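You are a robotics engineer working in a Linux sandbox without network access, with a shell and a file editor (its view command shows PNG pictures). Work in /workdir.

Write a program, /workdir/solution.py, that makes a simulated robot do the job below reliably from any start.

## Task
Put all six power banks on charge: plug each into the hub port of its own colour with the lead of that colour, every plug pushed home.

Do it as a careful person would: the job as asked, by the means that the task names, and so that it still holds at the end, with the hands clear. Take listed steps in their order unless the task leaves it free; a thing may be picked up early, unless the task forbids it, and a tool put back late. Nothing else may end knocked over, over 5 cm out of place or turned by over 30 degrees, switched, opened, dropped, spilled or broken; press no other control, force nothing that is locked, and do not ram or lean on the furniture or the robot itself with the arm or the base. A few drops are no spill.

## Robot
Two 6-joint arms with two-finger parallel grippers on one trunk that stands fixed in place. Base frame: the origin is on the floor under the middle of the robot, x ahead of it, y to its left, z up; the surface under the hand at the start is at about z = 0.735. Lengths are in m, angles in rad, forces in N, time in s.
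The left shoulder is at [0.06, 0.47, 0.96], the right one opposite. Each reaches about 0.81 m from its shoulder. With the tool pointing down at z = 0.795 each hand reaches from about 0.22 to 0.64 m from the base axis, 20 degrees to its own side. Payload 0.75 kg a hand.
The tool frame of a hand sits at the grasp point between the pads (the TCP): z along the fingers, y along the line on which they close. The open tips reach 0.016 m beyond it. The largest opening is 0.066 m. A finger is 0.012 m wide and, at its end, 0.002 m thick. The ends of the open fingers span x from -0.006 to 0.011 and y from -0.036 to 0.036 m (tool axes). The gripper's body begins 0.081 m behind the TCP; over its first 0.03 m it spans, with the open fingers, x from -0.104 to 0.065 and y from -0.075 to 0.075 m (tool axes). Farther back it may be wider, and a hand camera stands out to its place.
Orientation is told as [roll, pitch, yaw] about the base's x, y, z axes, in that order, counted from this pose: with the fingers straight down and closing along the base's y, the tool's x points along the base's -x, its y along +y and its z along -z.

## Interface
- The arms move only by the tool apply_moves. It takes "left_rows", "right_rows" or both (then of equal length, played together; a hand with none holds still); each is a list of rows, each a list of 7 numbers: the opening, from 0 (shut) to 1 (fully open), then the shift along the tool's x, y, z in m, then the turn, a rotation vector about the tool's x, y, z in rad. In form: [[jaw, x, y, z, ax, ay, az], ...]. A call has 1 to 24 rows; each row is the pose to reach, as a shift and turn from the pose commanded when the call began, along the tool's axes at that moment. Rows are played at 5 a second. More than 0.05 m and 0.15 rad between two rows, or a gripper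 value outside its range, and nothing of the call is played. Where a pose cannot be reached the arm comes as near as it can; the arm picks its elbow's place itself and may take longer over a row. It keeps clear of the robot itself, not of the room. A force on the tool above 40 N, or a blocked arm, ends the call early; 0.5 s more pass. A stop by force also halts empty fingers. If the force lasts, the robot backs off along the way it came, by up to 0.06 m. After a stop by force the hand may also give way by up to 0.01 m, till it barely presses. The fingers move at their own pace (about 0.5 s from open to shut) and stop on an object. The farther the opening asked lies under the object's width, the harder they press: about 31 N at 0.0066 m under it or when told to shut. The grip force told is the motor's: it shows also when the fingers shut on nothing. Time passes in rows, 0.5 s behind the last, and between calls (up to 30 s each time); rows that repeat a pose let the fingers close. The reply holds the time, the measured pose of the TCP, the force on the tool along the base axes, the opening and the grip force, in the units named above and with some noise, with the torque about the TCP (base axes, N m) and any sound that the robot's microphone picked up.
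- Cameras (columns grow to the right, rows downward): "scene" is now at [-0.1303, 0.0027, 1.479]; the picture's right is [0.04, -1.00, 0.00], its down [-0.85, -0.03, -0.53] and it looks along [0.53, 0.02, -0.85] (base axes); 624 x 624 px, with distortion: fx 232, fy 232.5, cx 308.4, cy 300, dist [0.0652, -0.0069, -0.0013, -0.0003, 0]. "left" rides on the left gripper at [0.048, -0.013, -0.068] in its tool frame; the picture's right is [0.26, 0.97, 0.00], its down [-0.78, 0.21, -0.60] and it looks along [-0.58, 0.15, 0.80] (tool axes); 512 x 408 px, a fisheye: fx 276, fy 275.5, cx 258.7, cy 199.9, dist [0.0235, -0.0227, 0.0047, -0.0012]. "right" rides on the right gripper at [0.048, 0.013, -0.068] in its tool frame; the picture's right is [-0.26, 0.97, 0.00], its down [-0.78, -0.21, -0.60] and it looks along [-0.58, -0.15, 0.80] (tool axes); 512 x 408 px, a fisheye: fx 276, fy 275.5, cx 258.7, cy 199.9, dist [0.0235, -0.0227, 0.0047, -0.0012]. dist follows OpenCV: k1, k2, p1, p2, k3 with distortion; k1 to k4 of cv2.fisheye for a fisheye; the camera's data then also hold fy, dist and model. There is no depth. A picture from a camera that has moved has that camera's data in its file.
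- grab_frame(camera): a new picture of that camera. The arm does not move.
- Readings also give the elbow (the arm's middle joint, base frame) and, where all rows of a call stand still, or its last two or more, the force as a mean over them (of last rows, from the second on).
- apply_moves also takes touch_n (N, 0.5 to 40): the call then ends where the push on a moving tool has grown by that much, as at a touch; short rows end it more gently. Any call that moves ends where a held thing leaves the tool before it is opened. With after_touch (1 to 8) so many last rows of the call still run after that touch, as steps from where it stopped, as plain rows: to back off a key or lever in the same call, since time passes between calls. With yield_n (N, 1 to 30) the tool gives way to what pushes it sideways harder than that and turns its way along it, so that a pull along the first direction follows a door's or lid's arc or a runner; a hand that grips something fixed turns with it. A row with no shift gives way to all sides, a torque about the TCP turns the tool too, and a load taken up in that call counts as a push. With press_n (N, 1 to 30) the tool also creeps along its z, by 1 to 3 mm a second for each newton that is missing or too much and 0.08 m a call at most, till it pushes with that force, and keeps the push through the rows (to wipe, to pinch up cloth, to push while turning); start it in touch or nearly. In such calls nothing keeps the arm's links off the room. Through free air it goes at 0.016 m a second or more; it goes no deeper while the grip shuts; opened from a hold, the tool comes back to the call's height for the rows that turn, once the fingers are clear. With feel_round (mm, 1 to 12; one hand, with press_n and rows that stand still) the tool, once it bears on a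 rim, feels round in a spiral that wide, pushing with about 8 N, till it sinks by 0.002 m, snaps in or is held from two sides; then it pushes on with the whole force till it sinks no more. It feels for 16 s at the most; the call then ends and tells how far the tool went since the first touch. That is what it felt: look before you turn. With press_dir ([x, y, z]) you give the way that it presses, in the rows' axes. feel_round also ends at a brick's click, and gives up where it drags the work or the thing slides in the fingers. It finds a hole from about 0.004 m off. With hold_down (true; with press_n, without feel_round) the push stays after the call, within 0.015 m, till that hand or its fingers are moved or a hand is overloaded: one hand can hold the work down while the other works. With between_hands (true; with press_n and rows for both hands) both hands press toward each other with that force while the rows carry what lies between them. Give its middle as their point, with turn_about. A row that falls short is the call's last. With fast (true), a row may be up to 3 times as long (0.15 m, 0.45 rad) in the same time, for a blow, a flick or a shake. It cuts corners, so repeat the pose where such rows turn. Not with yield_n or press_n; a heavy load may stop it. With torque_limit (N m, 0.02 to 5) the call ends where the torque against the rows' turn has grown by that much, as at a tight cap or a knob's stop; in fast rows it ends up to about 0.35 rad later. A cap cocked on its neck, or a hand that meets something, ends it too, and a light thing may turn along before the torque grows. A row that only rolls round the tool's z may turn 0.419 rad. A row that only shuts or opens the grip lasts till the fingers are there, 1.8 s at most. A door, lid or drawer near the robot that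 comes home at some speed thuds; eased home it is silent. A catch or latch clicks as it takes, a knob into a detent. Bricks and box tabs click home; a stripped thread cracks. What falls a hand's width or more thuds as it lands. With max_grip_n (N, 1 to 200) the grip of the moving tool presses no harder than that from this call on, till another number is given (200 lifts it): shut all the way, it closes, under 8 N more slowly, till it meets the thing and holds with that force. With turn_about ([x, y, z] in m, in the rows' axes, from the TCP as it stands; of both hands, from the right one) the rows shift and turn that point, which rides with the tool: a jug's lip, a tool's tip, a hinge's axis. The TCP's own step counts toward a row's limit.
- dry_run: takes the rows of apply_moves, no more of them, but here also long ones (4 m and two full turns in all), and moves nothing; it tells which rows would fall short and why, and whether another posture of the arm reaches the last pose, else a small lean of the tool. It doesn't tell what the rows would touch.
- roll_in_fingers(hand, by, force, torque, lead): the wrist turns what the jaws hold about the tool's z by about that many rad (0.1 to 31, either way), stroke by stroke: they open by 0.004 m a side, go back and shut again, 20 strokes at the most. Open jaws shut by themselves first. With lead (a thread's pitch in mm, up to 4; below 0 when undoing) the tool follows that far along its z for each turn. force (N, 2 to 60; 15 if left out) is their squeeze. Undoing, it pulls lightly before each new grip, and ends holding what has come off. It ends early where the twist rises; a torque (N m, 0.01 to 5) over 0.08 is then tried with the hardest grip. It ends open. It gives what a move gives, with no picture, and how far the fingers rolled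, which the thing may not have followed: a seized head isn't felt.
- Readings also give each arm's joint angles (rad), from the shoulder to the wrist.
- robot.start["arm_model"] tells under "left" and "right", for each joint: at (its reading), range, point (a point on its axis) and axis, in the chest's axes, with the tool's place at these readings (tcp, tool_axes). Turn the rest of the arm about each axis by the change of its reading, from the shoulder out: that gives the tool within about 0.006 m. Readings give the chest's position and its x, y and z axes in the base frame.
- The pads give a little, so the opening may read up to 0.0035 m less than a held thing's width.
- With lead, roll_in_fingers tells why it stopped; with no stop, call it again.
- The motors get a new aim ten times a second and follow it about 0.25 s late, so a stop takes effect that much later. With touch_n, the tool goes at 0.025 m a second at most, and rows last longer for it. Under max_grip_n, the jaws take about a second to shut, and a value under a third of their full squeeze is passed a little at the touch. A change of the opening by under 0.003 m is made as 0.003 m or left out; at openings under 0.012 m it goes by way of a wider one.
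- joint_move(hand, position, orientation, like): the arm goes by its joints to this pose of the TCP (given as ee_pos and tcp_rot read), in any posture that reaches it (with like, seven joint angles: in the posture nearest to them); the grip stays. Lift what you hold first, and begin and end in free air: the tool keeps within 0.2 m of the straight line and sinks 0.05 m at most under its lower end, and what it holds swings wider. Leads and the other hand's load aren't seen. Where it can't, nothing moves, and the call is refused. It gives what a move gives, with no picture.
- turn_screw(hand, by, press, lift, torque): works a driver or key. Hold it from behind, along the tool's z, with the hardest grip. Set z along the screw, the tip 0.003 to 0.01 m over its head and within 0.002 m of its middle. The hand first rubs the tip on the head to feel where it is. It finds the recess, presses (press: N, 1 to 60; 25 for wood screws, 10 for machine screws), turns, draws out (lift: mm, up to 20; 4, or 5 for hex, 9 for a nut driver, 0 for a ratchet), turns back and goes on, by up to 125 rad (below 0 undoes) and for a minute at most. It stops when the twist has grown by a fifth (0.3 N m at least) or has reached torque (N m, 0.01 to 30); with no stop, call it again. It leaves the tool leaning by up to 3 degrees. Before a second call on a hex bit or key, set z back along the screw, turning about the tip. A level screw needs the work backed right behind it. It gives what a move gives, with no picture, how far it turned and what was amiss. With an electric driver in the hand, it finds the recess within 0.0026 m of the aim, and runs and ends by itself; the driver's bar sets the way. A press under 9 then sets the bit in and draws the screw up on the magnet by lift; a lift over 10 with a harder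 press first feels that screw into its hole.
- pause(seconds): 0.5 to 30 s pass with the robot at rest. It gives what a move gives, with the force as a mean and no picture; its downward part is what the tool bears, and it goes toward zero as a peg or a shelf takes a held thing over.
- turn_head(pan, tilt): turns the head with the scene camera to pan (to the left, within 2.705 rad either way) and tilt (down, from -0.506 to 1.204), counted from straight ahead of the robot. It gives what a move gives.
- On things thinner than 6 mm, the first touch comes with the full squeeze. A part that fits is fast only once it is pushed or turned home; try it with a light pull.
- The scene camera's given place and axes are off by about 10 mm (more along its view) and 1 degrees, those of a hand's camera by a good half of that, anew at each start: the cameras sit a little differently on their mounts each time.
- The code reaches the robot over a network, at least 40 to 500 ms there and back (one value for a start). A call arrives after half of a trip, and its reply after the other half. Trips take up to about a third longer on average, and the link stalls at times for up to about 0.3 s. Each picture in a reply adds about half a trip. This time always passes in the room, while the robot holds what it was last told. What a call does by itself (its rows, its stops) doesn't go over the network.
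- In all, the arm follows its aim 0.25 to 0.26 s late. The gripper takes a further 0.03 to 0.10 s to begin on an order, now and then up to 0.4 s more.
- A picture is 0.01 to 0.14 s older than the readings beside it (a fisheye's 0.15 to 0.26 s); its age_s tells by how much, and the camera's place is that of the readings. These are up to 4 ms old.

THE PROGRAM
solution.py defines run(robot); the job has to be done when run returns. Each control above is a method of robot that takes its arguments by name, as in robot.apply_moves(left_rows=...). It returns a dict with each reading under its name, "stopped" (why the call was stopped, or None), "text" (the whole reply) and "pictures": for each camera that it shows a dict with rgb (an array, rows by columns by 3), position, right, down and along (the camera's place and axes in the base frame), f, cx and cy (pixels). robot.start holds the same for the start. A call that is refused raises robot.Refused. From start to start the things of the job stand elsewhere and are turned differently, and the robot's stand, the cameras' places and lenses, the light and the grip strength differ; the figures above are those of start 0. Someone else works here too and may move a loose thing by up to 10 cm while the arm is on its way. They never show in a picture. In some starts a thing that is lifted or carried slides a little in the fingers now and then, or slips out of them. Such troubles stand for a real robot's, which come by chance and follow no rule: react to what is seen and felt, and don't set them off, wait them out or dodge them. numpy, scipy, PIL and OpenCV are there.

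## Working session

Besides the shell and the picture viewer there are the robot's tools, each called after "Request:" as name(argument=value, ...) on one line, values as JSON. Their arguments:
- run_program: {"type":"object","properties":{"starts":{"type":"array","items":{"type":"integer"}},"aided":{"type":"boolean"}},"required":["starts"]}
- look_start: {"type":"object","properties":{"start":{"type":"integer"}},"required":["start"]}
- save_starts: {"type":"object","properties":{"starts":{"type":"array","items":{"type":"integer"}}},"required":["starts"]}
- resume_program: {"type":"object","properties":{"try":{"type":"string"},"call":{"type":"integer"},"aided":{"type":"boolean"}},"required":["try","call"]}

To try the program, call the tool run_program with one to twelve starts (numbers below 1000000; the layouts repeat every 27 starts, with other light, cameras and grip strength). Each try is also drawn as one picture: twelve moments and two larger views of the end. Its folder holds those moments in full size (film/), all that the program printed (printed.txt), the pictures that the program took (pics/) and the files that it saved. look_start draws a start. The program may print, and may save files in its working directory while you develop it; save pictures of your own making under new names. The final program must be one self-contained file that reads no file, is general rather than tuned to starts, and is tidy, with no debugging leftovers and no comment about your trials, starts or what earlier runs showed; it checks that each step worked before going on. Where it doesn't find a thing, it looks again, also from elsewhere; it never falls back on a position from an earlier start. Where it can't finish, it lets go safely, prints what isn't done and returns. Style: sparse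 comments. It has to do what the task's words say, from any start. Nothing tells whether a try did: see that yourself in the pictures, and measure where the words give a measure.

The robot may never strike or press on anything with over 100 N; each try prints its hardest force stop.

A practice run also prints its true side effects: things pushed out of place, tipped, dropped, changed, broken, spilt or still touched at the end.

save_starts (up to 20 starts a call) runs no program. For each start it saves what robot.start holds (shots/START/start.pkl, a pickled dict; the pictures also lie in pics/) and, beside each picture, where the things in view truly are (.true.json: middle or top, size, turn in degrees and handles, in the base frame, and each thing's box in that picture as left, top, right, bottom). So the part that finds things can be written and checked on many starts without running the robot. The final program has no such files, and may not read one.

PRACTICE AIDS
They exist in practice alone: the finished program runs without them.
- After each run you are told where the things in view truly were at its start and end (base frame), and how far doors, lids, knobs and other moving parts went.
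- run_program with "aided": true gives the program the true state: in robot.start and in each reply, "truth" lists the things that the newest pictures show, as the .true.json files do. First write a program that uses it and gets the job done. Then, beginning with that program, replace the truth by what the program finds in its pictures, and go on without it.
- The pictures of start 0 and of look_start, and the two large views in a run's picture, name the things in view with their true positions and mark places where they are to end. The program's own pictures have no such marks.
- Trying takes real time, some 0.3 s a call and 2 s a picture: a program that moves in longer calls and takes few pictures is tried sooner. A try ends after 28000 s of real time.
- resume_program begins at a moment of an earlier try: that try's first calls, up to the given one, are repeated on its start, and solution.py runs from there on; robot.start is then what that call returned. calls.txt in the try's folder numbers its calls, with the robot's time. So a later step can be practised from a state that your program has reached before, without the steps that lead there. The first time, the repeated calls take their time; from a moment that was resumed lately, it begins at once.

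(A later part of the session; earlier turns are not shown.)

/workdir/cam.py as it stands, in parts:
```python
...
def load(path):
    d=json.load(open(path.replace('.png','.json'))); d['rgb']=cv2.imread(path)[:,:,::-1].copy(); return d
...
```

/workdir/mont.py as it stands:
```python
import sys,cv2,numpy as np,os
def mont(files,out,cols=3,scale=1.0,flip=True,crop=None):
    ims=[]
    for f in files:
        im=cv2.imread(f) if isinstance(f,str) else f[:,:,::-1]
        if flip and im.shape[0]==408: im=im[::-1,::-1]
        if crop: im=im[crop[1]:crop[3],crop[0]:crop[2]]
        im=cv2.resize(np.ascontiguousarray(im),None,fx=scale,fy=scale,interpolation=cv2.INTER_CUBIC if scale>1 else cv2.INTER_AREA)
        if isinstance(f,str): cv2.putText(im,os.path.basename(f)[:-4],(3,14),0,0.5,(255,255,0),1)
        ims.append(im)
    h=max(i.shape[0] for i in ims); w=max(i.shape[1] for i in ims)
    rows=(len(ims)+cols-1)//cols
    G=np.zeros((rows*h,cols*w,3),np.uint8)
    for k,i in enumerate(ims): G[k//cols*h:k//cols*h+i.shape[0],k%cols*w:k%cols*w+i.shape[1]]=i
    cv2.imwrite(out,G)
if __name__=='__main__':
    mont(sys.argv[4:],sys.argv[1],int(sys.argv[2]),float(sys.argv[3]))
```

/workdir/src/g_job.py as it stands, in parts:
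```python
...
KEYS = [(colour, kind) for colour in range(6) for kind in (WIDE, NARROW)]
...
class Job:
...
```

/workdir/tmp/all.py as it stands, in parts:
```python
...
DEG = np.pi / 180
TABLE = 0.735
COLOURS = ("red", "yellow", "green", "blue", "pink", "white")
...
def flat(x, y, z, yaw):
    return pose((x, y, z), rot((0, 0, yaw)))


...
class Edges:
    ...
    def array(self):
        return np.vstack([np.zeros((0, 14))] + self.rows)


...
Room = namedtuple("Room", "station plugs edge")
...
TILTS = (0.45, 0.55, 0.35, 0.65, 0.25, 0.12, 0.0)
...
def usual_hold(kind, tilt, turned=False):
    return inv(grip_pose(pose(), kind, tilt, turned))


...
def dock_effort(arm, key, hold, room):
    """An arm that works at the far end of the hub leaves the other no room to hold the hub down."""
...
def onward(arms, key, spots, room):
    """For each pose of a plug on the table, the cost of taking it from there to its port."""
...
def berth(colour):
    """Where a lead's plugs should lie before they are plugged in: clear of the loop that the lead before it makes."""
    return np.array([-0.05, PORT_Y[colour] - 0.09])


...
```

```bash
cd /workdir; cat > t_feas.py <<'E'
from dev import *
class Rb: start=pickle.load(open('shots/0/start.pkl','rb'))
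job=Job(Rb); arms=job.arms
for x in (0.33,0.36,0.46,0.49,0.51):
  for y in (-0.16,-0.12,-0.04,0.04,0.1):
    out=[]
    for yaw in (-15,0,15):
        S=flat(x,y,TABLE,yaw*DEG); bad=[]
        for key in KEYS:
            room=Room(S,{k for k in KEYS if k<key},0.2)
            spots=np.array([S@flat(bx,berth(key[0])[1]+0.028*(1-2*key[1])+dy,0.004,a) for bx in (-0.05,-0.08) for dy in (0,0.05) for a in (0,-0.3,0.3)])
            c=onward(arms,key,spots,room).min()
            d=min(dock_effort(a,key,usual_hold(key[1],t),room) for a in arms for t in TILTS)
            if not np.isfinite(d): bad.append(COLOURS[key[0]][0]+'WN'[key[1]]+'!!')
            elif not np.isfinite(c): bad.append(COLOURS[key[0]][0]+'WN'[key[1]]+'!')
            elif c>2: bad.append(COLOURS[key[0]][0]+'WN'[key[1]]+'%.1f'%c)
        out.append('%-28s'%' '.join(bad))
    print(x,'%5.2f'%y,'|'.join(out))
E
python3 t_feas.py
```

```text
0.33 -0.16 yN2.2 bN2.3 pW2.6 pN! wW! wN!|yN2.8                       |rW4.9 rN2.9 yW3.2 yN2.7     
0.33 -0.12 bN2.3 pW2.6 pN! wW! wN!     |yN2.8                       |rW2.9 rN2.4 yW2.8 yN2.7     
0.33 -0.04 bN2.3 pW2.6 pN! wW! wN!     |                            |rW2.9                       
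0.33  0.04 bN2.4 pW2.6 pN! wW! wN!     |                            |rW2.9                       
0.33  0.10 bN2.3 pW2.8 pN! wW! wN!     |                            |rW2.9                       
0.36 -0.16                             |                            |yW2.2 yN2.0                 
0.36 -0.12                             |                            |                            
0.36 -0.04                             |                            |                            
0.36  0.04                             |                            |                            
0.36  0.10                             |                            |                            
0.46 -0.16 rN2.8                       |                            |                            
0.46 -0.12 yN2.3                       |yN2.0                       |                            
0.46 -0.04                             |                            |                            
0.46  0.04                             |                            |                            
0.46  0.10                             |                            |                            
0.49 -0.16 rN3.5 yN2.1                 |rN2.3                       |rN2.0                       
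0.49 -0.12 yN2.7                       |yN2.1                       |yN2.0                       
0.49 -0.04                             |                            |                            
0.49  0.04                             |                            |                            
0.49  0.10                             |                            |                            
0.51 -0.16 rN!! yW2.3 yN2.3            |rN2.6 yN2.0                 |rN2.1                       
0.51 -0.12 yN3.2                       |yN2.3                       |rN2.4 yN2.1                 
0.51 -0.04 gN!!                        |                            |                            
0.51  0.04                             |                            |                            
0.51  0.10 pN2.3                       |                            |pN!!                        
```

Request:
run_program(starts=[124,138,86,87,88,89,92,93,101,102,103,104])

```text
start 124: the program ran to its end; ended at 1357 s after 789 calls; force stops 0; side effects: none; picture: runs/045_start124/film.png
truly, at the start (base frame, m): short red lead middle [0.451, 0.207, 0.737]; wide red plug middle [0.532, 0.234, 0.739], turned -86.0 degrees; narrow red plug middle [0.536, 0.194, 0.739], turned -86.0 degrees; short yellow lead middle [0.453, 0.119, 0.737]; wide yellow plug middle [0.537, 0.136, 0.739], turned -92.0 degrees; narrow yellow plug middle [0.536, 0.096, 0.739], turned -92.0 degrees; short green lead middle [0.411, 0.316, 0.737]; wide green plug middle [0.495, 0.335, 0.739], turned -91.0 degrees; narrow green plug middle [0.494, 0.295, 0.739], turned -91.0 degrees; short blue lead middle [0.498, -0.541, 0.737]; wide blue plug middle [0.558, -0.48, 0.739], turned -59.0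 degrees; narrow blue plug middle [0.58, -0.514, 0.739], turned -59.0 degrees; short pink lead middle [0.278, -0.571, 0.737]; wide pink plug middle [0.354, -0.531, 0.739], turned -76.0 degrees; narrow pink plug middle [0.364, -0.57, 0.739], turned -76.0 degrees; short white lead middle [0.274, -0.36, 0.737]
truly, at the end (base frame, m): short red lead middle [0.439, 0.008, 0.765]; wide red plug middle [0.491, 0.027, 0.763], turned -104.0 degrees; narrow red plug middle [0.535, -0.011, 0.808], turned -103.0 degrees; short yellow lead middle [0.423, -0.049, 0.783]; wide yellow plug middle [0.479, -0.028, 0.763], turned -101.0 degrees; narrow yellow plug middle [0.524, -0.066, 0.808], turned -102.0 degrees; short green lead middle [0.41, -0.101, 0.783]; wide green plug middle [0.467, -0.083, 0.763], turned -103.0 degrees; narrow green plug middle [0.511, -0.121, 0.808], turned -103.0 degrees; short blue lead middle [0.399, -0.156, 0.779]; wide blue plug middle [0.455, -0.137, 0.763], turned -104.0 degrees; narrow blue plug middle [0.499, -0.175, 0.808], turned -103.0 degrees; short pink lead middle [0.387, -0.212, 0.779]; wide pink plug middle [0.443, -0.192, 0.763], turned -103.0 degrees; narrow pink plug middle [0.487, -0.23, 0.808], turned -103.0 degrees; short white lead middle [0.375, -0.269, 0.783]
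 [-0.1 -0.9 -0.8]
[782]  seat s 92 0.94 p 53 0.93 [-0.4  0.   0.1] [-0.2  0.2  0.2]
[784]  seat s 56 1.00 p 42 0.81 [-0.3  0.2  0. ] [-0.   0.2 -0.1]
CHECKED 12 784
                                                                                                                                                                                                                                                                                                                                                                                                                                                                                                                                                                                                                                                                                                                                                                                                                                                                                                                                                                                                                                                                                                                                                                                                                                                                                                                                                                                                                                                                                                                                                                                                                                                                                                                                                                                                                                                                                                                                                                                                                                                                                                                                                                                                                                                                                                                           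                                                                 
RESULT 12 home; tries 20 missing

start 138: the program ran to its end; ended at 1920 s after 978 calls; force stops 0; side effects: none; picture: runs/045_start138/film.png
truly, at the start (base frame, m): short red lead middle [0.284, 0.246, 0.737]; wide red plug middle [0.367, 0.267, 0.739], turned -90.0 degrees; narrow red plug middle [0.368, 0.227, 0.739], turned -90.0 degrees; short yellow lead middle [0.354, 0.155, 0.737]; wide yellow plug middle [0.433, 0.188, 0.739], turned -81.0 degrees; narrow yellow plug middle [0.44, 0.148, 0.739], turned -81.0 degrees; short green lead middle [0.272, 0.315, 0.737]; wide green plug middle [0.341, 0.365, 0.739], turned -68.0 degrees; narrow green plug middle [0.357, 0.328, 0.739], turned -68.0 degrees; short blue lead middle [0.437, -0.429, 0.737]; wide blue plug middle [0.52, -0.413, 0.739], turned -93.0 degrees; narrow blue plug middle [0.519, -0.453, 0.739], turned -93.0 degrees; short pink lead middle [0.288, -0.473, 0.737]; wide pink plug middle [0.373, -0.476, 0.739], turned -106.0 degrees; narrow pink plug middle [0.363, -0.514, 0.739], turned -106.0 degrees; short white lead middle [0.242, -0.24, 0.737]
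truly, at the end (base frame, m): short red lead middle [0.372, 0.053, 0.778]; wide red plug middle [0.428, 0.075, 0.763], turned -101.0 degrees; narrow red plug middle [0.473, 0.038, 0.808], turned -100.0 degrees; short yellow lead middle [0.362, -0.003, 0.78]; wide yellow plug middle [0.418, 0.02, 0.763], turned -101.0 degrees; narrow yellow plug middle [0.463, -0.017, 0.808], turned -100.0 degrees; short green lead middle [0.351, -0.057, 0.78]; wide green plug middle [0.407, -0.035, 0.763], turned -101.0 degrees; narrow green plug middle [0.452, -0.072, 0.808], turned -101.0 degrees; short blue lead middle [0.341, -0.111, 0.778]; wide blue plug middle [0.396, -0.09, 0.763], turned -101.0 degrees; narrow blue plug middle [0.442, -0.127, 0.808], turned -101.0 degrees; short pink lead middle [0.33, -0.166, 0.779]; wide pink plug middle [0.386, -0.145, 0.763], turned -101.0 degrees; narrow pink plug middle [0.431, -0.182, 0.808], turned -101.0 degrees; short white lead middle [0.321, -0.226, 0.783]
 [ 0.  -0.4 -0.7]
[971]  seat s 85 0.94 p 59 0.91 [-0.4 -0.   0.1] [-0.1  0.5  0.2]
[973]  seat s 40 1.00 p 44 0.85 [-0.3 -0.   0.2] [-0.1  1.   0. ]
CHECKED 12 973
                                                                                                                                                                                                                                                                                                                                                                                                                                                                                                                                                                                                                                                                                                                                                                                                                                                                                                                                                                                                                                                                                                                                                                                                                                                                     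                                                                                                                                                                                                                                                                                                                                                                                                                                                                                                                                                                                                                                                                                                                                                                                                                                                                                                                                                                                                                                                                                                                       
RESULT 12 home; tries 27 missing

start 86: the program ran to its end; ended at 1272 s after 721 calls; force stops 0; side effects: none; picture: runs/045_start86/film.png
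truly, at the start (base frame, m): short red lead middle [0.527, 0.306, 0.737]; wide red plug middle [0.596, 0.321, 0.739], turned -67.0 degrees; narrow red plug middle [0.612, 0.284, 0.739], turned -67.0 degrees; short yellow lead middle [0.397, 0.25, 0.737]; wide yellow plug middle [0.472, 0.289, 0.739], turned -76.0 degrees; narrow yellow plug middle [0.483, 0.251, 0.739], turned -76.0 degrees; short green lead middle [0.487, 0.439, 0.737]; wide green plug middle [0.55, 0.497, 0.739], turned -61.0 degrees; narrow green plug middle [0.57, 0.462, 0.739], turned -61.0 degrees; short blue lead middle [0.573, -0.293, 0.738]; wide blue plug middle [0.622, -0.224, 0.739], turned -50.0 degrees; narrow blue plug middle [0.651, -0.254, 0.739], turned -50.0 degrees; short pink lead middle [0.525, -0.31, 0.737]; wide pink plug middle [0.606, -0.338, 0.74], turned -124.0 degrees; narrow pink plug middle [0.583, -0.373, 0.739], turned -124.0 degrees; short white lead middle [0.369, -0.295, 0.737]
truly, at the end (base frame, m): short red lead middle [0.354, 0.144, 0.791]; wide red plug middle [0.401, 0.145, 0.763], turned -76.0 degrees; narrow red plug middle [0.457, 0.13, 0.809], turned -77.0 degrees; short yellow lead middle [0.373, 0.054, 0.767]; wide yellow plug middle [0.414, 0.091, 0.763], turned -77.0 degrees; narrow yellow plug middle [0.471, 0.074, 0.808], turned -77.0 degrees; short green lead middle [0.387, -0.004, 0.767]; wide green plug middle [0.426, 0.036, 0.763], turned -77.0 degrees; narrow green plug middle [0.483, 0.02, 0.808], turned -77.0 degrees; short blue lead middle [0.397, -0.062, 0.78]; wide blue plug middle [0.439, -0.019, 0.763], turned -77.0 degrees; narrow blue plug middle [0.495, -0.034, 0.808], turned -77.0 degrees; short pink lead middle [0.409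, -0.115, 0.779]; wide pink plug middle [0.451, -0.073, 0.763], turned -78.0 degrees; narrow pink plug middle [0.508, -0.088, 0.808], turned -78.0 degrees; short white lead middle [0.423, -0.173, 0.782]
 [-0.  -0.1 -0.3]
[714]  seat s 98 0.96 p 63 0.95 [-0.4  0.   0.1] [-0.1  0.6  0.3]
[716]  seat s 61 0.95 p 46 0.88 [-1.2 -0.2  0.3] [-0.2  0.5  0.2]
CHECKED 12 716
                                                                                                                                                                                                                                                                                                                                                                                                                                                                                                                                                                                                                                                                                                                                                                                                                                                                                                                                                                                                                                                                                                                                                                                                                                                                                                                                                                                                                                                                                                                                                                                                                                                                                                                                                                                                                                                                                                                                                                                                                                                                                                                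                                                                                                                                                                                                                                                                            
RESULT 12 home; tries 18 missing

start 87: the program ran to its end; ended at 1413 s after 766 calls; force stops 0; side effects: none; picture: runs/045_start87/film.png
truly, at the start (base frame, m): short red lead middle [0.55, 0.277, 0.737]; wide red plug middle [0.635, 0.275, 0.739], turned -105.0 degrees; narrow red plug middle [0.626, 0.236, 0.739], turned -105.0 degrees; short yellow lead middle [0.314, 0.142, 0.737]; wide yellow plug middle [0.399, 0.15, 0.739], turned -98.0 degrees; narrow yellow plug middle [0.394, 0.11, 0.739], turned -98.0 degrees; short green lead middle [0.484, 0.412, 0.737]; wide green plug middle [0.564, 0.442, 0.739], turned -83.0 degrees; narrow green plug middle [0.569, 0.402, 0.739], turned -83.0 degrees; short blue lead middle [0.467, -0.339, 0.737]; wide blue plug middle [0.551, -0.352, 0.739], turned -113.0 degrees; narrow blue plug middle [0.537, -0.389, 0.739], turned -113.0 degrees; short pink lead middle [0.549, -0.439, 0.737]; wide pink plug middle [0.634, -0.438, 0.739], turned -104.0 degrees; narrow pink plug middle [0.625, -0.477, 0.739], turned -104.0 degrees; short white lead middle [0.339, -0.267, 0.737]
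truly, at the end (base frame, m): short red lead middle [0.433, 0.091, 0.779]; wide red plug middle [0.487, 0.116, 0.763], turned -97.0 degrees; narrow red plug middle [0.534, 0.082, 0.808], turned -97.0 degrees; short yellow lead middle [0.426, 0.036, 0.778]; wide yellow plug middle [0.48, 0.06, 0.763], turned -97.0 degrees; narrow yellow plug middle [0.527, 0.026, 0.808], turned -97.0 degrees; short green lead middle [0.419, -0.021, 0.781]; wide green plug middle [0.473, 0.005, 0.763], turned -97.0 degrees; narrow green plug middle [0.521, -0.03, 0.808], turned -97.0 degrees; short blue lead middle [0.411, -0.076, 0.779]; wide blue plug middle [0.466, -0.051, 0.763], turned -97.0 degrees; narrow blue plug middle [0.513, -0.086, 0.808], turned -97.0 degrees; short pink lead middle [0.405, -0.13, 0.778]; wide pink plug middle [0.459, -0.107, 0.763], turned -97.0 degrees; narrow pink plug middle [0.506, -0.14, 0.808], turned -97.0 degrees; short white lead middle [0.398, -0.189, 0.781]
 [ 0.   0.1 -0.1]
[759]  seat s 81 0.92 p 60 0.92 [-0.5 -0.1  0.2] [-0.3  0.7  0.1]
[761]  seat s 39 1.00 p 41 0.79 [-0.4 -0.1  0.2] [-0.2  0.4 -0.2]
CHECKED 12 761
                                                                                                                                                                                                                                                                                                                                                                                                                                                                                                                                                                                                                                                                                                                                                                                                                                                                                                                                                                                                                                                                                                                                                                                                                                                                                  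                                                                                                                                                                                                                                                                                                                                                                                                                                                                                                                                                                                                                                                                                                                                                                                                                                                                                                                                                                                                                                                                                                          
RESULT 12 home; tries 18 missing

start 88: the program ran to its end; ended at 1244 s after 707 calls; force stops 0; side effects: none; picture: runs/045_start88/film.png
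truly, at the start (base frame, m): short red lead middle [0.412, 0.268, 0.737]; wide red plug middle [0.478, 0.313, 0.739], turned -58.0 degrees; narrow red plug middle [0.5, 0.279, 0.739], turned -58.0 degrees; short yellow lead middle [0.339, 0.163, 0.737]; wide yellow plug middle [0.394, 0.228, 0.739], turned -53.0 degrees; narrow yellow plug middle [0.419, 0.197, 0.739], turned -53.0 degrees; short green lead middle [0.495, 0.264, 0.74]; wide green plug middle [0.567, 0.291, 0.739], turned -71.0 degrees; narrow green plug middle [0.581, 0.253, 0.739], turned -71.0 degrees; short blue lead middle [0.5, -0.295, 0.737]; wide blue plug middle [0.584, -0.28, 0.739], turned -94.0 degrees; narrow blue plug middle [0.582, -0.32, 0.739], turned -94.0 degrees; short pink lead middle [0.47, -0.451, 0.737]; wide pink plug middle [0.553, -0.429, 0.739], turned -89.0 degrees; narrow pink plug middle [0.554, -0.469, 0.739], turned -89.0 degrees; short white lead middle [0.301, -0.346, 0.737]
truly, at the end (base frame, m): short red lead middle [0.326, 0.086, 0.785]; wide red plug middle [0.379, 0.106, 0.763], turned -88.0 degrees; narrow red plug middle [0.431, 0.08, 0.808], turned -87.0 degrees; short yellow lead middle [0.332, 0.016, 0.781]; wide yellow plug middle [0.381, 0.05, 0.763], turned -88.0 degrees; narrow yellow plug middle [0.434, 0.023, 0.808], turned -87.0 degrees; short green lead middle [0.333, -0.02, 0.781]; wide green plug middle [0.383, -0.006, 0.763], turned -88.0 degrees; narrow green plug middle [0.436, -0.032, 0.808], turned -88.0 degrees; short blue lead middle [0.337, -0.095, 0.779]; wide blue plug middle [0.386, -0.062, 0.763], turned -88.0 degrees; narrow blue plug middle [0.438, -0.088, 0.808], turned -88.0 degrees; short pink lead middle [0.338,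 -0.153, 0.78]; wide pink plug middle [0.388, -0.118, 0.763], turned -88.0 degrees; narrow pink plug middle [0.439, -0.144, 0.808], turned -88.0 degrees; short white lead middle [0.341, -0.21, 0.782]
 [-0.1 -0.2 -0.3]
[700]  seat s 89 0.97 p 61 0.92 [-0.3  0.1  0.1] [-0.4  0.2  0.2]
[702]  seat s 50 0.98 p 47 0.89 [-0.8 -0.   0.1] [-0.3  1.1 -0.2]
CHECKED 12 702
                                                                                                                                                                                                                                                                                                                                                                                                                                                                                                                                                                                                                                                                                                                                                                                                                                                                                                                                                                                                                                                                                                                                                                                                                                                                                                                                                                                                                                                                                                                                                                                                                                                                                                                                                                                                                                                                                                                                                                                                                                                                                                                   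                                                                                                                                                                                                                                                                         
RESULT 12 home; tries 17 missing

start 89: the program ran to its end; ended at 1251 s after 722 calls; force stops 0; side effects: none; picture: runs/045_start89/film.png
truly, at the start (base frame, m): short red lead middle [0.506, 0.41, 0.737]; wide red plug middle [0.59, 0.427, 0.739], turned -92.0 degrees; narrow red plug middle [0.589, 0.387, 0.739], turned -92.0 degrees; short yellow lead middle [0.301, 0.288, 0.737]; wide yellow plug middle [0.386, 0.28, 0.739], turned -109.0 degrees; narrow yellow plug middle [0.374, 0.242, 0.739], turned -109.0 degrees; short green lead middle [0.36, 0.484, 0.737]; wide green plug middle [0.442, 0.51, 0.739], turned -86.0 degrees; narrow green plug middle [0.445, 0.47, 0.739], turned -86.0 degrees; short blue lead middle [0.418, -0.318, 0.737]; wide blue plug middle [0.487, -0.268, 0.739], turned -68.0 degrees; narrow blue plug middle [0.503, -0.304, 0.739], turned -68.0 degrees; short pink lead middle [0.441, -0.422, 0.737]; wide pink plug middle [0.512, -0.374, 0.739], turned -70.0 degrees; narrow pink plug middle [0.526, -0.412, 0.739], turned -70.0 degrees; short white lead middle [0.388, -0.208, 0.737]
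truly, at the end (base frame, m): short red lead middle [0.412, 0.164, 0.778]; wide red plug middle [0.462, 0.199, 0.763], turned -87.0 degrees; narrow red plug middle [0.513, 0.173, 0.808], turned -87.0 degrees; short yellow lead middle [0.417, 0.112, 0.77]; wide yellow plug middle [0.464, 0.143, 0.763], turned -87.0 degrees; narrow yellow plug middle [0.517, 0.117, 0.808], turned -87.0 degrees; short green lead middle [0.426, 0.06, 0.789]; wide green plug middle [0.467, 0.086, 0.763], turned -86.0 degrees; narrow green plug middle [0.519, 0.062, 0.809], turned -87.0 degrees; short blue lead middle [0.421, -0.003, 0.779]; wide blue plug middle [0.47, 0.031, 0.763], turned -87.0 degrees; narrow blue plug middle [0.523, 0.005, 0.808], turned -87.0 degrees; short pink lead middle [0.424, -0.059, 0.779]; wide pink plug middle [0.472, -0.025, 0.763], turned -87.0 degrees; narrow pink plug middle [0.525, -0.05, 0.809], turned -87.0 degrees; short white lead middle [0.427, -0.117, 0.782]
 [-0.  -0.4 -0.3]
[715]  seat s 87 0.94 p 58 0.95 [-0.5  0.   0.1] [-0.2  0.3  0. ]
[717]  seat s 57 1.00 p 48 0.92 [-1.2  0.2  0.1] [-0.3  1.  -0.4]
CHECKED 12 717
                                                                                                                                                                                                                                                                                                                                                                                                                                                                                                                                                                                                                                                                                                                                                                                                                                                                                                                                                                                                                                                                                                                                                                                                                                                                                     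                                                                                                                                                                                                                                                                                                                                                                                                                                                                                                                                                                                                                                                                                                                                                                                                                                                                                                                                                                                                                                                                                                       
RESULT 12 home; tries 17 missing

start 92: the program ran to its end; ended at 1167 s after 698 calls; force stops 0; side effects: none; picture: runs/045_start92/film.png
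truly, at the start (base frame, m): short red lead middle [0.462, 0.177, 0.737]; wide red plug middle [0.546, 0.161, 0.739], turned -115.0 degrees; narrow red plug middle [0.53, 0.124, 0.739], turned -115.0 degrees; short yellow lead middle [0.329, 0.156, 0.737]; wide yellow plug middle [0.409, 0.128, 0.739], turned -122.0 degrees; narrow yellow plug middle [0.389, 0.094, 0.739], turned -122.0 degrees; short green lead middle [0.416, 0.265, 0.737]; wide green plug middle [0.479, 0.323, 0.739], turned -62.0 degrees; narrow green plug middle [0.498, 0.288, 0.739], turned -62.0 degrees; short blue lead middle [0.455, -0.527, 0.737]; wide blue plug middle [0.538, -0.51, 0.739], turned -92.0 degrees; narrow blue plug middle [0.537, -0.55, 0.739], turned -92.0 degrees; short pink lead middle [0.491, -0.446, 0.737]; wide pink plug middle [0.567, -0.406, 0.739], turned -76.0 degrees; narrow pink plug middle [0.577, -0.445, 0.739], turned -76.0 degrees; short white lead middle [0.285, -0.214, 0.737]
truly, at the end (base frame, m): short red lead middle [0.381, 0.001, 0.78]; wide red plug middle [0.432, 0.031, 0.763], turned -90.0 degrees; narrow red plug middle [0.484, 0.002, 0.808], turned -90.0 degrees; short yellow lead middle [0.382, -0.057, 0.784]; wide yellow plug middle [0.433, -0.025, 0.763], turned -90.0 degrees; narrow yellow plug middle [0.484, -0.053, 0.808], turned -90.0 degrees; short green lead middle [0.382, -0.113, 0.784]; wide green plug middle [0.433, -0.082, 0.763], turned -90.0 degrees; narrow green plug middle [0.484, -0.109, 0.808], turned -90.0 degrees; short blue lead middle [0.382, -0.169, 0.78]; wide blue plug middle [0.433, -0.138, 0.763], turned -90.0 degrees; narrow blue plug middle [0.485, -0.165, 0.808], turned -90.0 degrees; short pink lead middle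 [0.382, -0.225, 0.78]; wide pink plug middle [0.433, -0.194, 0.763], turned -90.0 degrees; narrow pink plug middle [0.483, -0.221, 0.808], turned -90.0 degrees; short white lead middle [0.384, -0.283, 0.783]
 [-0.2 -0.6 -0.7]
[691]  seat s 86 0.91 p 64 0.91 [-0.5  0.2  0. ] [-0.4  0.6  0. ]
[693]  seat s 44 0.98 p 42 0.79 [-0.7  0.4  0.2] [-1.   2.5 -0.4]
CHECKED 12 693
                                                                                                                                                                                                                                                                                                                                                                                                                                                                                                                                                                                                                                                                                                                                                                                                                                                                                                                                                                                                                                                                                                                                                                                                                                                                                                                                                                                                                                                                                                                                                                                                                                                                                                                                                                                                                                                                                                                                                                                                                                                                                                          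                                                                                                                                                                                                                                                                                  
RESULT 12 home; tries 18 missing

start 93: the program ran to its end; ended at 1367 s after 751 calls; force stops 0; side effects: none; picture: runs/045_start93/film.png
truly, at the start (base frame, m): short red lead middle [0.493, 0.304, 0.737]; wide red plug middle [0.575, 0.329, 0.739], turned -87.0 degrees; narrow red plug middle [0.578, 0.289, 0.739], turned -87.0 degrees; short yellow lead middle [0.239, 0.293, 0.736]; wide yellow plug middle [0.323, 0.309, 0.739], turned -93.0 degrees; narrow yellow plug middle [0.321, 0.269, 0.739], turned -93.0 degrees; short green lead middle [0.437, 0.418, 0.737]; wide green plug middle [0.52, 0.399, 0.739], turned -117.0 degrees; narrow green plug middle [0.503, 0.363, 0.739], turned -117.0 degrees; short blue lead middle [0.466, -0.238, 0.737]; wide blue plug middle [0.551, -0.243, 0.739], turned -107.0 degrees; narrow blue plug middle [0.54, -0.281, 0.739], turned -107.0 degrees; short pink lead middle [0.3, -0.351, 0.737]; wide pink plug middle [0.383, -0.33, 0.739], turned -90.0 degrees; narrow pink plug middle [0.383, -0.37, 0.739], turned -90.0 degrees; short white lead middle [0.302, -0.073, 0.737]
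truly, at the end (base frame, m): short red lead middle [0.409, 0.195, 0.78]; wide red plug middle [0.46, 0.228, 0.763], turned -91.0 degrees; narrow red plug middle [0.511, 0.199, 0.808], turned -90.0 degrees; short yellow lead middle [0.408, 0.141, 0.778]; wide yellow plug middle [0.459, 0.172, 0.763], turned -91.0 degrees; narrow yellow plug middle [0.51, 0.143, 0.808], turned -90.0 degrees; short green lead middle [0.407, 0.085, 0.779]; wide green plug middle [0.459, 0.116, 0.763], turned -91.0 degrees; narrow green plug middle [0.51, 0.087, 0.808], turned -90.0 degrees; short blue lead middle [0.407, 0.03, 0.779]; wide blue plug middle [0.458, 0.06, 0.763], turned -91.0 degrees; narrow blue plug middle [0.508, 0.032, 0.808], turned -91.0 degrees; short pink lead middle [0.406, -0.027, 0.779]; wide pink plug middle [0.457, 0.004, 0.763], turned -91.0 degrees; narrow pink plug middle [0.509, -0.025, 0.809], turned -91.0 degrees; short white lead middle [0.406, -0.085, 0.782]
 [-0.1 -0.3 -0.5]
[744]  seat s 91 0.91 p 50 0.89 [-0.3 -0.1  0.1] [-0.2  0.3 -0.4]
[746]  seat s 63 1.00 p 44 0.85 [-0.4  0.   0.1] [-0.2  1.2 -0.2]
CHECKED 12 746
                                                                                                                                                                                                                                                                                                                                                                                                                                                                                                                                                                                                                                                                                                                                                                                                                                                                                                                                                                                                                                                                                                                                                                                                                                                                                         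                                                                                                                                                                                                                                                                                                                                                                                                                                                                                                                                                                                                                                                                                                                                                                                                                                                                                                                                                                                                                                                                                                   
RESULT 12 home; tries 19 missing

start 101: the program ran to its end; ended at 1369 s after 774 calls; force stops 0; side effects: none; picture: runs/045_start101/film.png
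truly, at the start (base frame, m): short red lead middle [0.47, 0.295, 0.737]; wide red plug middle [0.533, 0.352, 0.739], turned -61.0 degrees; narrow red plug middle [0.553, 0.318, 0.739], turned -61.0 degrees; short yellow lead middle [0.297, 0.266, 0.737]; wide yellow plug middle [0.372, 0.308, 0.739], turned -75.0 degrees; narrow yellow plug middle [0.384, 0.269, 0.739], turned -75.0 degrees; short green lead middle [0.473, 0.466, 0.737]; wide green plug middle [0.557, 0.448, 0.739], turned -116.0 degrees; narrow green plug middle [0.54, 0.412, 0.739], turned -116.0 degrees; short blue lead middle [0.511, -0.216, 0.737]; wide blue plug middle [0.59, -0.249, 0.739], turned -127.0 degrees; narrow blue plug middle [0.567, -0.282, 0.739], turned -127.0 degrees; short pink lead middle [0.373, -0.347, 0.737]; wide pink plug middle [0.458, -0.351, 0.739], turned -107.0 degrees; narrow pink plug middle [0.447, -0.39, 0.739], turned -107.0 degrees; short white lead middle [0.352, -0.196, 0.737]
truly, at the end (base frame, m): short red lead middle [0.399, 0.196, 0.779]; wide red plug middle [0.453, 0.223, 0.763], turned -97.0 degrees; narrow red plug middle [0.5, 0.189, 0.808], turned -96.0 degrees; short yellow lead middle [0.392, 0.142, 0.78]; wide yellow plug middle [0.447, 0.167, 0.763], turned -97.0 degrees; narrow yellow plug middle [0.494, 0.133, 0.808], turned -96.0 degrees; short green lead middle [0.386, 0.086, 0.779]; wide green plug middle [0.44, 0.111, 0.763], turned -97.0 degrees; narrow green plug middle [0.487, 0.078, 0.808], turned -96.0 degrees; short blue lead middle [0.379, 0.03, 0.779]; wide blue plug middle [0.434, 0.056, 0.763], turned -97.0 degrees; narrow blue plug middle [0.481, 0.022, 0.808], turned -96.0 degrees; short pink lead middle [0.373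, -0.026, 0.78]; wide pink plug middle [0.427, 0.0, 0.763], turned -97.0 degrees; narrow pink plug middle [0.475, -0.033, 0.809], turned -97.0 degrees; short white lead middle [0.368, -0.085, 0.781]
[-0.3 -1.2 -0.4]
[767]  seat s 100 0.89 p 48 0.83 [-0.4 -0.   0.1] [-0.2  0.6 -0.7]
[769]  seat s 52 0.96 p 45 0.87 [-0.4  0.3 -0. ] [-0.1  1.2  0. ]
CHECKED 12 769
                                                                                                                                                                                                                                                                                                                                                                                                                                                                                                                                                                                                                                                                                                                                                                                                                                                                                                                                                                                                                                                                                                                                                                                                                                                                                                                                                                                                                                                                                                                                                                                                                                                                                                                                                                                                                                                                                                                                                                                                                                                                                                                    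                                                                                                                                                                                                                                                                        
RESULT 12 home; tries 18 missing

start 102: the program ran to its end; ended at 1306 s after 772 calls; force stops 0; side effects: none; picture: runs/045_start102/film.png
truly, at the start (base frame, m): short red lead middle [0.393, 0.295, 0.737]; wide red plug middle [0.45, 0.36, 0.739], turned -54.0 degrees; narrow red plug middle [0.473, 0.328, 0.739], turned -55.0 degrees; short yellow lead middle [0.363, 0.214, 0.737]; wide yellow plug middle [0.439, 0.25, 0.739], turned -75.0 degrees; narrow yellow plug middle [0.445, 0.229, 0.739], turned -70.0 degrees; short green lead middle [0.288, 0.4, 0.737]; wide green plug middle [0.369, 0.428, 0.739], turned -85.0 degrees; narrow green plug middle [0.373, 0.388, 0.739], turned -85.0 degrees; short blue lead middle [0.437, -0.401, 0.737]; wide blue plug middle [0.5, -0.342, 0.739], turned -61.0 degrees; narrow blue plug middle [0.519, -0.377, 0.739], turned -62.0 degrees; short pink lead middle [0.391, -0.445, 0.739]; wide pink plug middle [0.476, -0.442, 0.74], turned -99.0 degrees; narrow pink plug middle [0.469, -0.478, 0.739], turned -103.0 degrees; short white lead middle [0.318, -0.219, 0.737]
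truly, at the end (base frame, m): short red lead middle [0.392, 0.125, 0.768]; wide red plug middle [0.439, 0.155, 0.763], turned -87.0 degrees; narrow red plug middle [0.492, 0.129, 0.808], turned -87.0 degrees; short yellow lead middle [0.396, 0.066, 0.768]; wide yellow plug middle [0.442, 0.099, 0.763], turned -87.0 degrees; narrow yellow plug middle [0.495, 0.074, 0.808], turned -87.0 degrees; short green lead middle [0.396, 0.008, 0.781]; wide green plug middle [0.445, 0.043, 0.763], turned -87.0 degrees; narrow green plug middle [0.497, 0.018, 0.808], turned -87.0 degrees; short blue lead middle [0.399, -0.047, 0.779]; wide blue plug middle [0.448, -0.013, 0.763], turned -87.0 degrees; narrow blue plug middle [0.501, -0.038, 0.808], turned -87.0 degrees; short pink lead middle [0.402, -0.103, 0.778]; wide pink plug middle [0.451, -0.069, 0.763], turned -87.0 degrees; narrow pink plug middle [0.504, -0.095, 0.809], turned -87.0 degrees; short white lead middle [0.405, -0.161, 0.783]
 [-0.1 -0.2 -0.7]
[765]  seat s 98 0.94 p 60 0.91 [-0.2 -0.1  0.1] [-0.2 -0.3 -0. ]
[767]  seat s 47 1.00 p 38 0.72 [-0.2  0.   0. ] [ 0.1 -0.6  0.4]
CHECKED 12 767
                                                                                                                                                                                                                                                                                                                                                                                                                                                                                                                                                                                                                                                                                                                                                                                                                                                                                                                                                                                                                                                                                                                                                                                                                                                                               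                                                                                                                                                                                                                                                                                                                                                                                                                                                                                                                                                                                                                                                                                                                                                                                                                                                                                                                                                                                                                                                                                                             
RESULT 12 home; tries 20 missing

start 103: the program ran to its end; ended at 1238 s after 703 calls; force stops 0; side effects: none; picture: runs/045_start103/film.png
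truly, at the start (base frame, m): short red lead middle [0.438, 0.259, 0.737]; wide red plug middle [0.523, 0.26, 0.739], turned -103.0 degrees; narrow red plug middle [0.515, 0.221, 0.739], turned -103.0 degrees; short yellow lead middle [0.281, 0.008, 0.737]; wide yellow plug middle [0.355, 0.051, 0.739], turned -74.0 degrees; narrow yellow plug middle [0.367, 0.013, 0.739], turned -74.0 degrees; short green lead middle [0.514, 0.324, 0.737]; wide green plug middle [0.598, 0.309, 0.739], turned -114.0 degrees; narrow green plug middle [0.582, 0.272, 0.739], turned -114.0 degrees; short blue lead middle [0.491, -0.412, 0.738]; wide blue plug middle [0.569, -0.376, 0.739], turned -110.0 degrees; narrow blue plug middle [0.556, -0.414, 0.739], turned -110.0 degrees; short pink lead middle [0.445, -0.523, 0.737]; wide pink plug middle [0.523, -0.487, 0.739], turned -80.0 degrees; narrow pink plug middle [0.531, -0.526, 0.739], turned -80.0 degrees; short white lead middle [0.414, -0.458, 0.737]
truly, at the end (base frame, m): short red lead middle [0.38, -0.014, 0.787]; wide red plug middle [0.429, 0.019, 0.763], turned -87.0 degrees; narrow red plug middle [0.482, -0.007, 0.808], turned -87.0 degrees; short yellow lead middle [0.383, -0.067, 0.772]; wide yellow plug middle [0.432, -0.037, 0.763], turned -87.0 degrees; narrow yellow plug middle [0.485, -0.062, 0.808], turned -87.0 degrees; short green lead middle [0.386, -0.128, 0.788]; wide green plug middle [0.435, -0.093, 0.763], turned -87.0 degrees; narrow green plug middle [0.487, -0.118, 0.808], turned -87.0 degrees; short blue lead middle [0.423, -0.2, 0.782]; wide blue plug middle [0.437, -0.148, 0.763], turned -88.0 degrees; narrow blue plug middle [0.49, -0.175, 0.809], turned -87.0 degrees; short pink lead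 middle [0.392, -0.24, 0.78]; wide pink plug middle [0.44, -0.205, 0.763], turned -87.0 degrees; narrow pink plug middle [0.493, -0.23, 0.808], turned -88.0 degrees; short white lead middle [0.395, -0.297, 0.782]
 [ 0.1  0.2 -0.5]
[696]  seat s 94 0.96 p 62 0.94 [-0.3  0.1  0. ] [-0.2  0.2  0.2]
[698]  seat s 54 1.00 p 45 0.87 [-0.4 -0.2  0.2] [-0.2  0.5 -0. ]
CHECKED 12 698
                                                                                                                                                                                                                                                                                                                                                                                                                                                                                                                                                                                                                                                                                                                                                                                                                                                                                                                                                                                                                                                                                                                                                                                                                                                                                                                                                                                                                                                                                                                                                                                                                                                                                                                                                                                                                                                                                                                                                                                                                                                                                                      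                                                                                                                                                                                                                                                                                      
RESULT 12 home; tries 18 missing

start 104: the program ran to its end; ended at 1432 s after 820 calls; force stops 0; side effects: none; picture: runs/045_start104/film.png
truly, at the start (base frame, m): short red lead middle [0.434, 0.253, 0.741]; wide red plug middle [0.511, 0.288, 0.739], turned -79.0 degrees; narrow red plug middle [0.519, 0.249, 0.739], turned -79.0 degrees; short yellow lead middle [0.355, 0.243, 0.737]; wide yellow plug middle [0.439, 0.227, 0.739], turned -114.0 degrees; narrow yellow plug middle [0.423, 0.191, 0.739], turned -114.0 degrees; short green lead middle [0.482, 0.401, 0.737]; wide green plug middle [0.565, 0.382, 0.739], turned -117.0 degrees; narrow green plug middle [0.548, 0.346, 0.739], turned -117.0 degrees; short blue lead middle [0.29, -0.443, 0.737]; wide blue plug middle [0.341, -0.374, 0.739], turned -50.0 degrees; narrow blue plug middle [0.367, -0.404, 0.739], turned -50.0 degrees; short pink lead middle [0.449, -0.431, 0.737]; wide pink plug middle [0.533, -0.416, 0.739], turned -94.0 degrees; narrow pink plug middle [0.531, -0.456, 0.739], turned -94.0 degrees; short white lead middle [0.454, -0.312, 0.737]
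truly, at the end (base frame, m): short red lead middle [0.381, 0.118, 0.786]; wide red plug middle [0.438, 0.134, 0.763], turned -103.0 degrees; narrow red plug middle [0.482, 0.096, 0.808], turned -102.0 degrees; short yellow lead middle [0.37, 0.059, 0.78]; wide yellow plug middle [0.426, 0.08, 0.763], turned -102.0 degrees; narrow yellow plug middle [0.471, 0.041, 0.808], turned -102.0 degrees; short green lead middle [0.358, 0.004, 0.78]; wide green plug middle [0.414, 0.025, 0.763], turned -102.0 degrees; narrow green plug middle [0.459, -0.014, 0.808], turned -102.0 degrees; short blue lead middle [0.345, -0.05, 0.779]; wide blue plug middle [0.402, -0.03, 0.763], turned -102.0 degrees; narrow blue plug middle [0.446, -0.068, 0.808], turned -102.0 degrees; short pink lead middle [0.334, -0.105, 0.779]; wide pink plug middle [0.39, -0.085, 0.763], turned -102.0 degrees; narrow pink plug middle [0.435, -0.123, 0.808], turned -102.0 degrees; short white lead middle [0.322, -0.161, 0.782]
 [ 0.2  0.1 -0.4]
[813]  seat s 87 0.96 p 60 0.92 [-0.4 -0.1  0.1] [-0.   0.3 -0.1]
[815]  seat s 54 0.98 p 48 0.91 [-0.5  0.1  0.1] [-0.1  1.5 -0.3]
CHECKED 12 815
                                                                                                                                                                                                                                                                                                                                                                                                                                                                                                                                                                                                                                                                                                                                                                                                                                                                                                                                                                                                                                                                                                                                                                                                                                                                           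                                                                                                                                                                                                                                                                                                                                                                                                                                                                                                                                                                                                                                                                                                                                                                                                                                                                                                                                                                                                                                                                                                                 
RESULT 12 home; tries 19 missing
```

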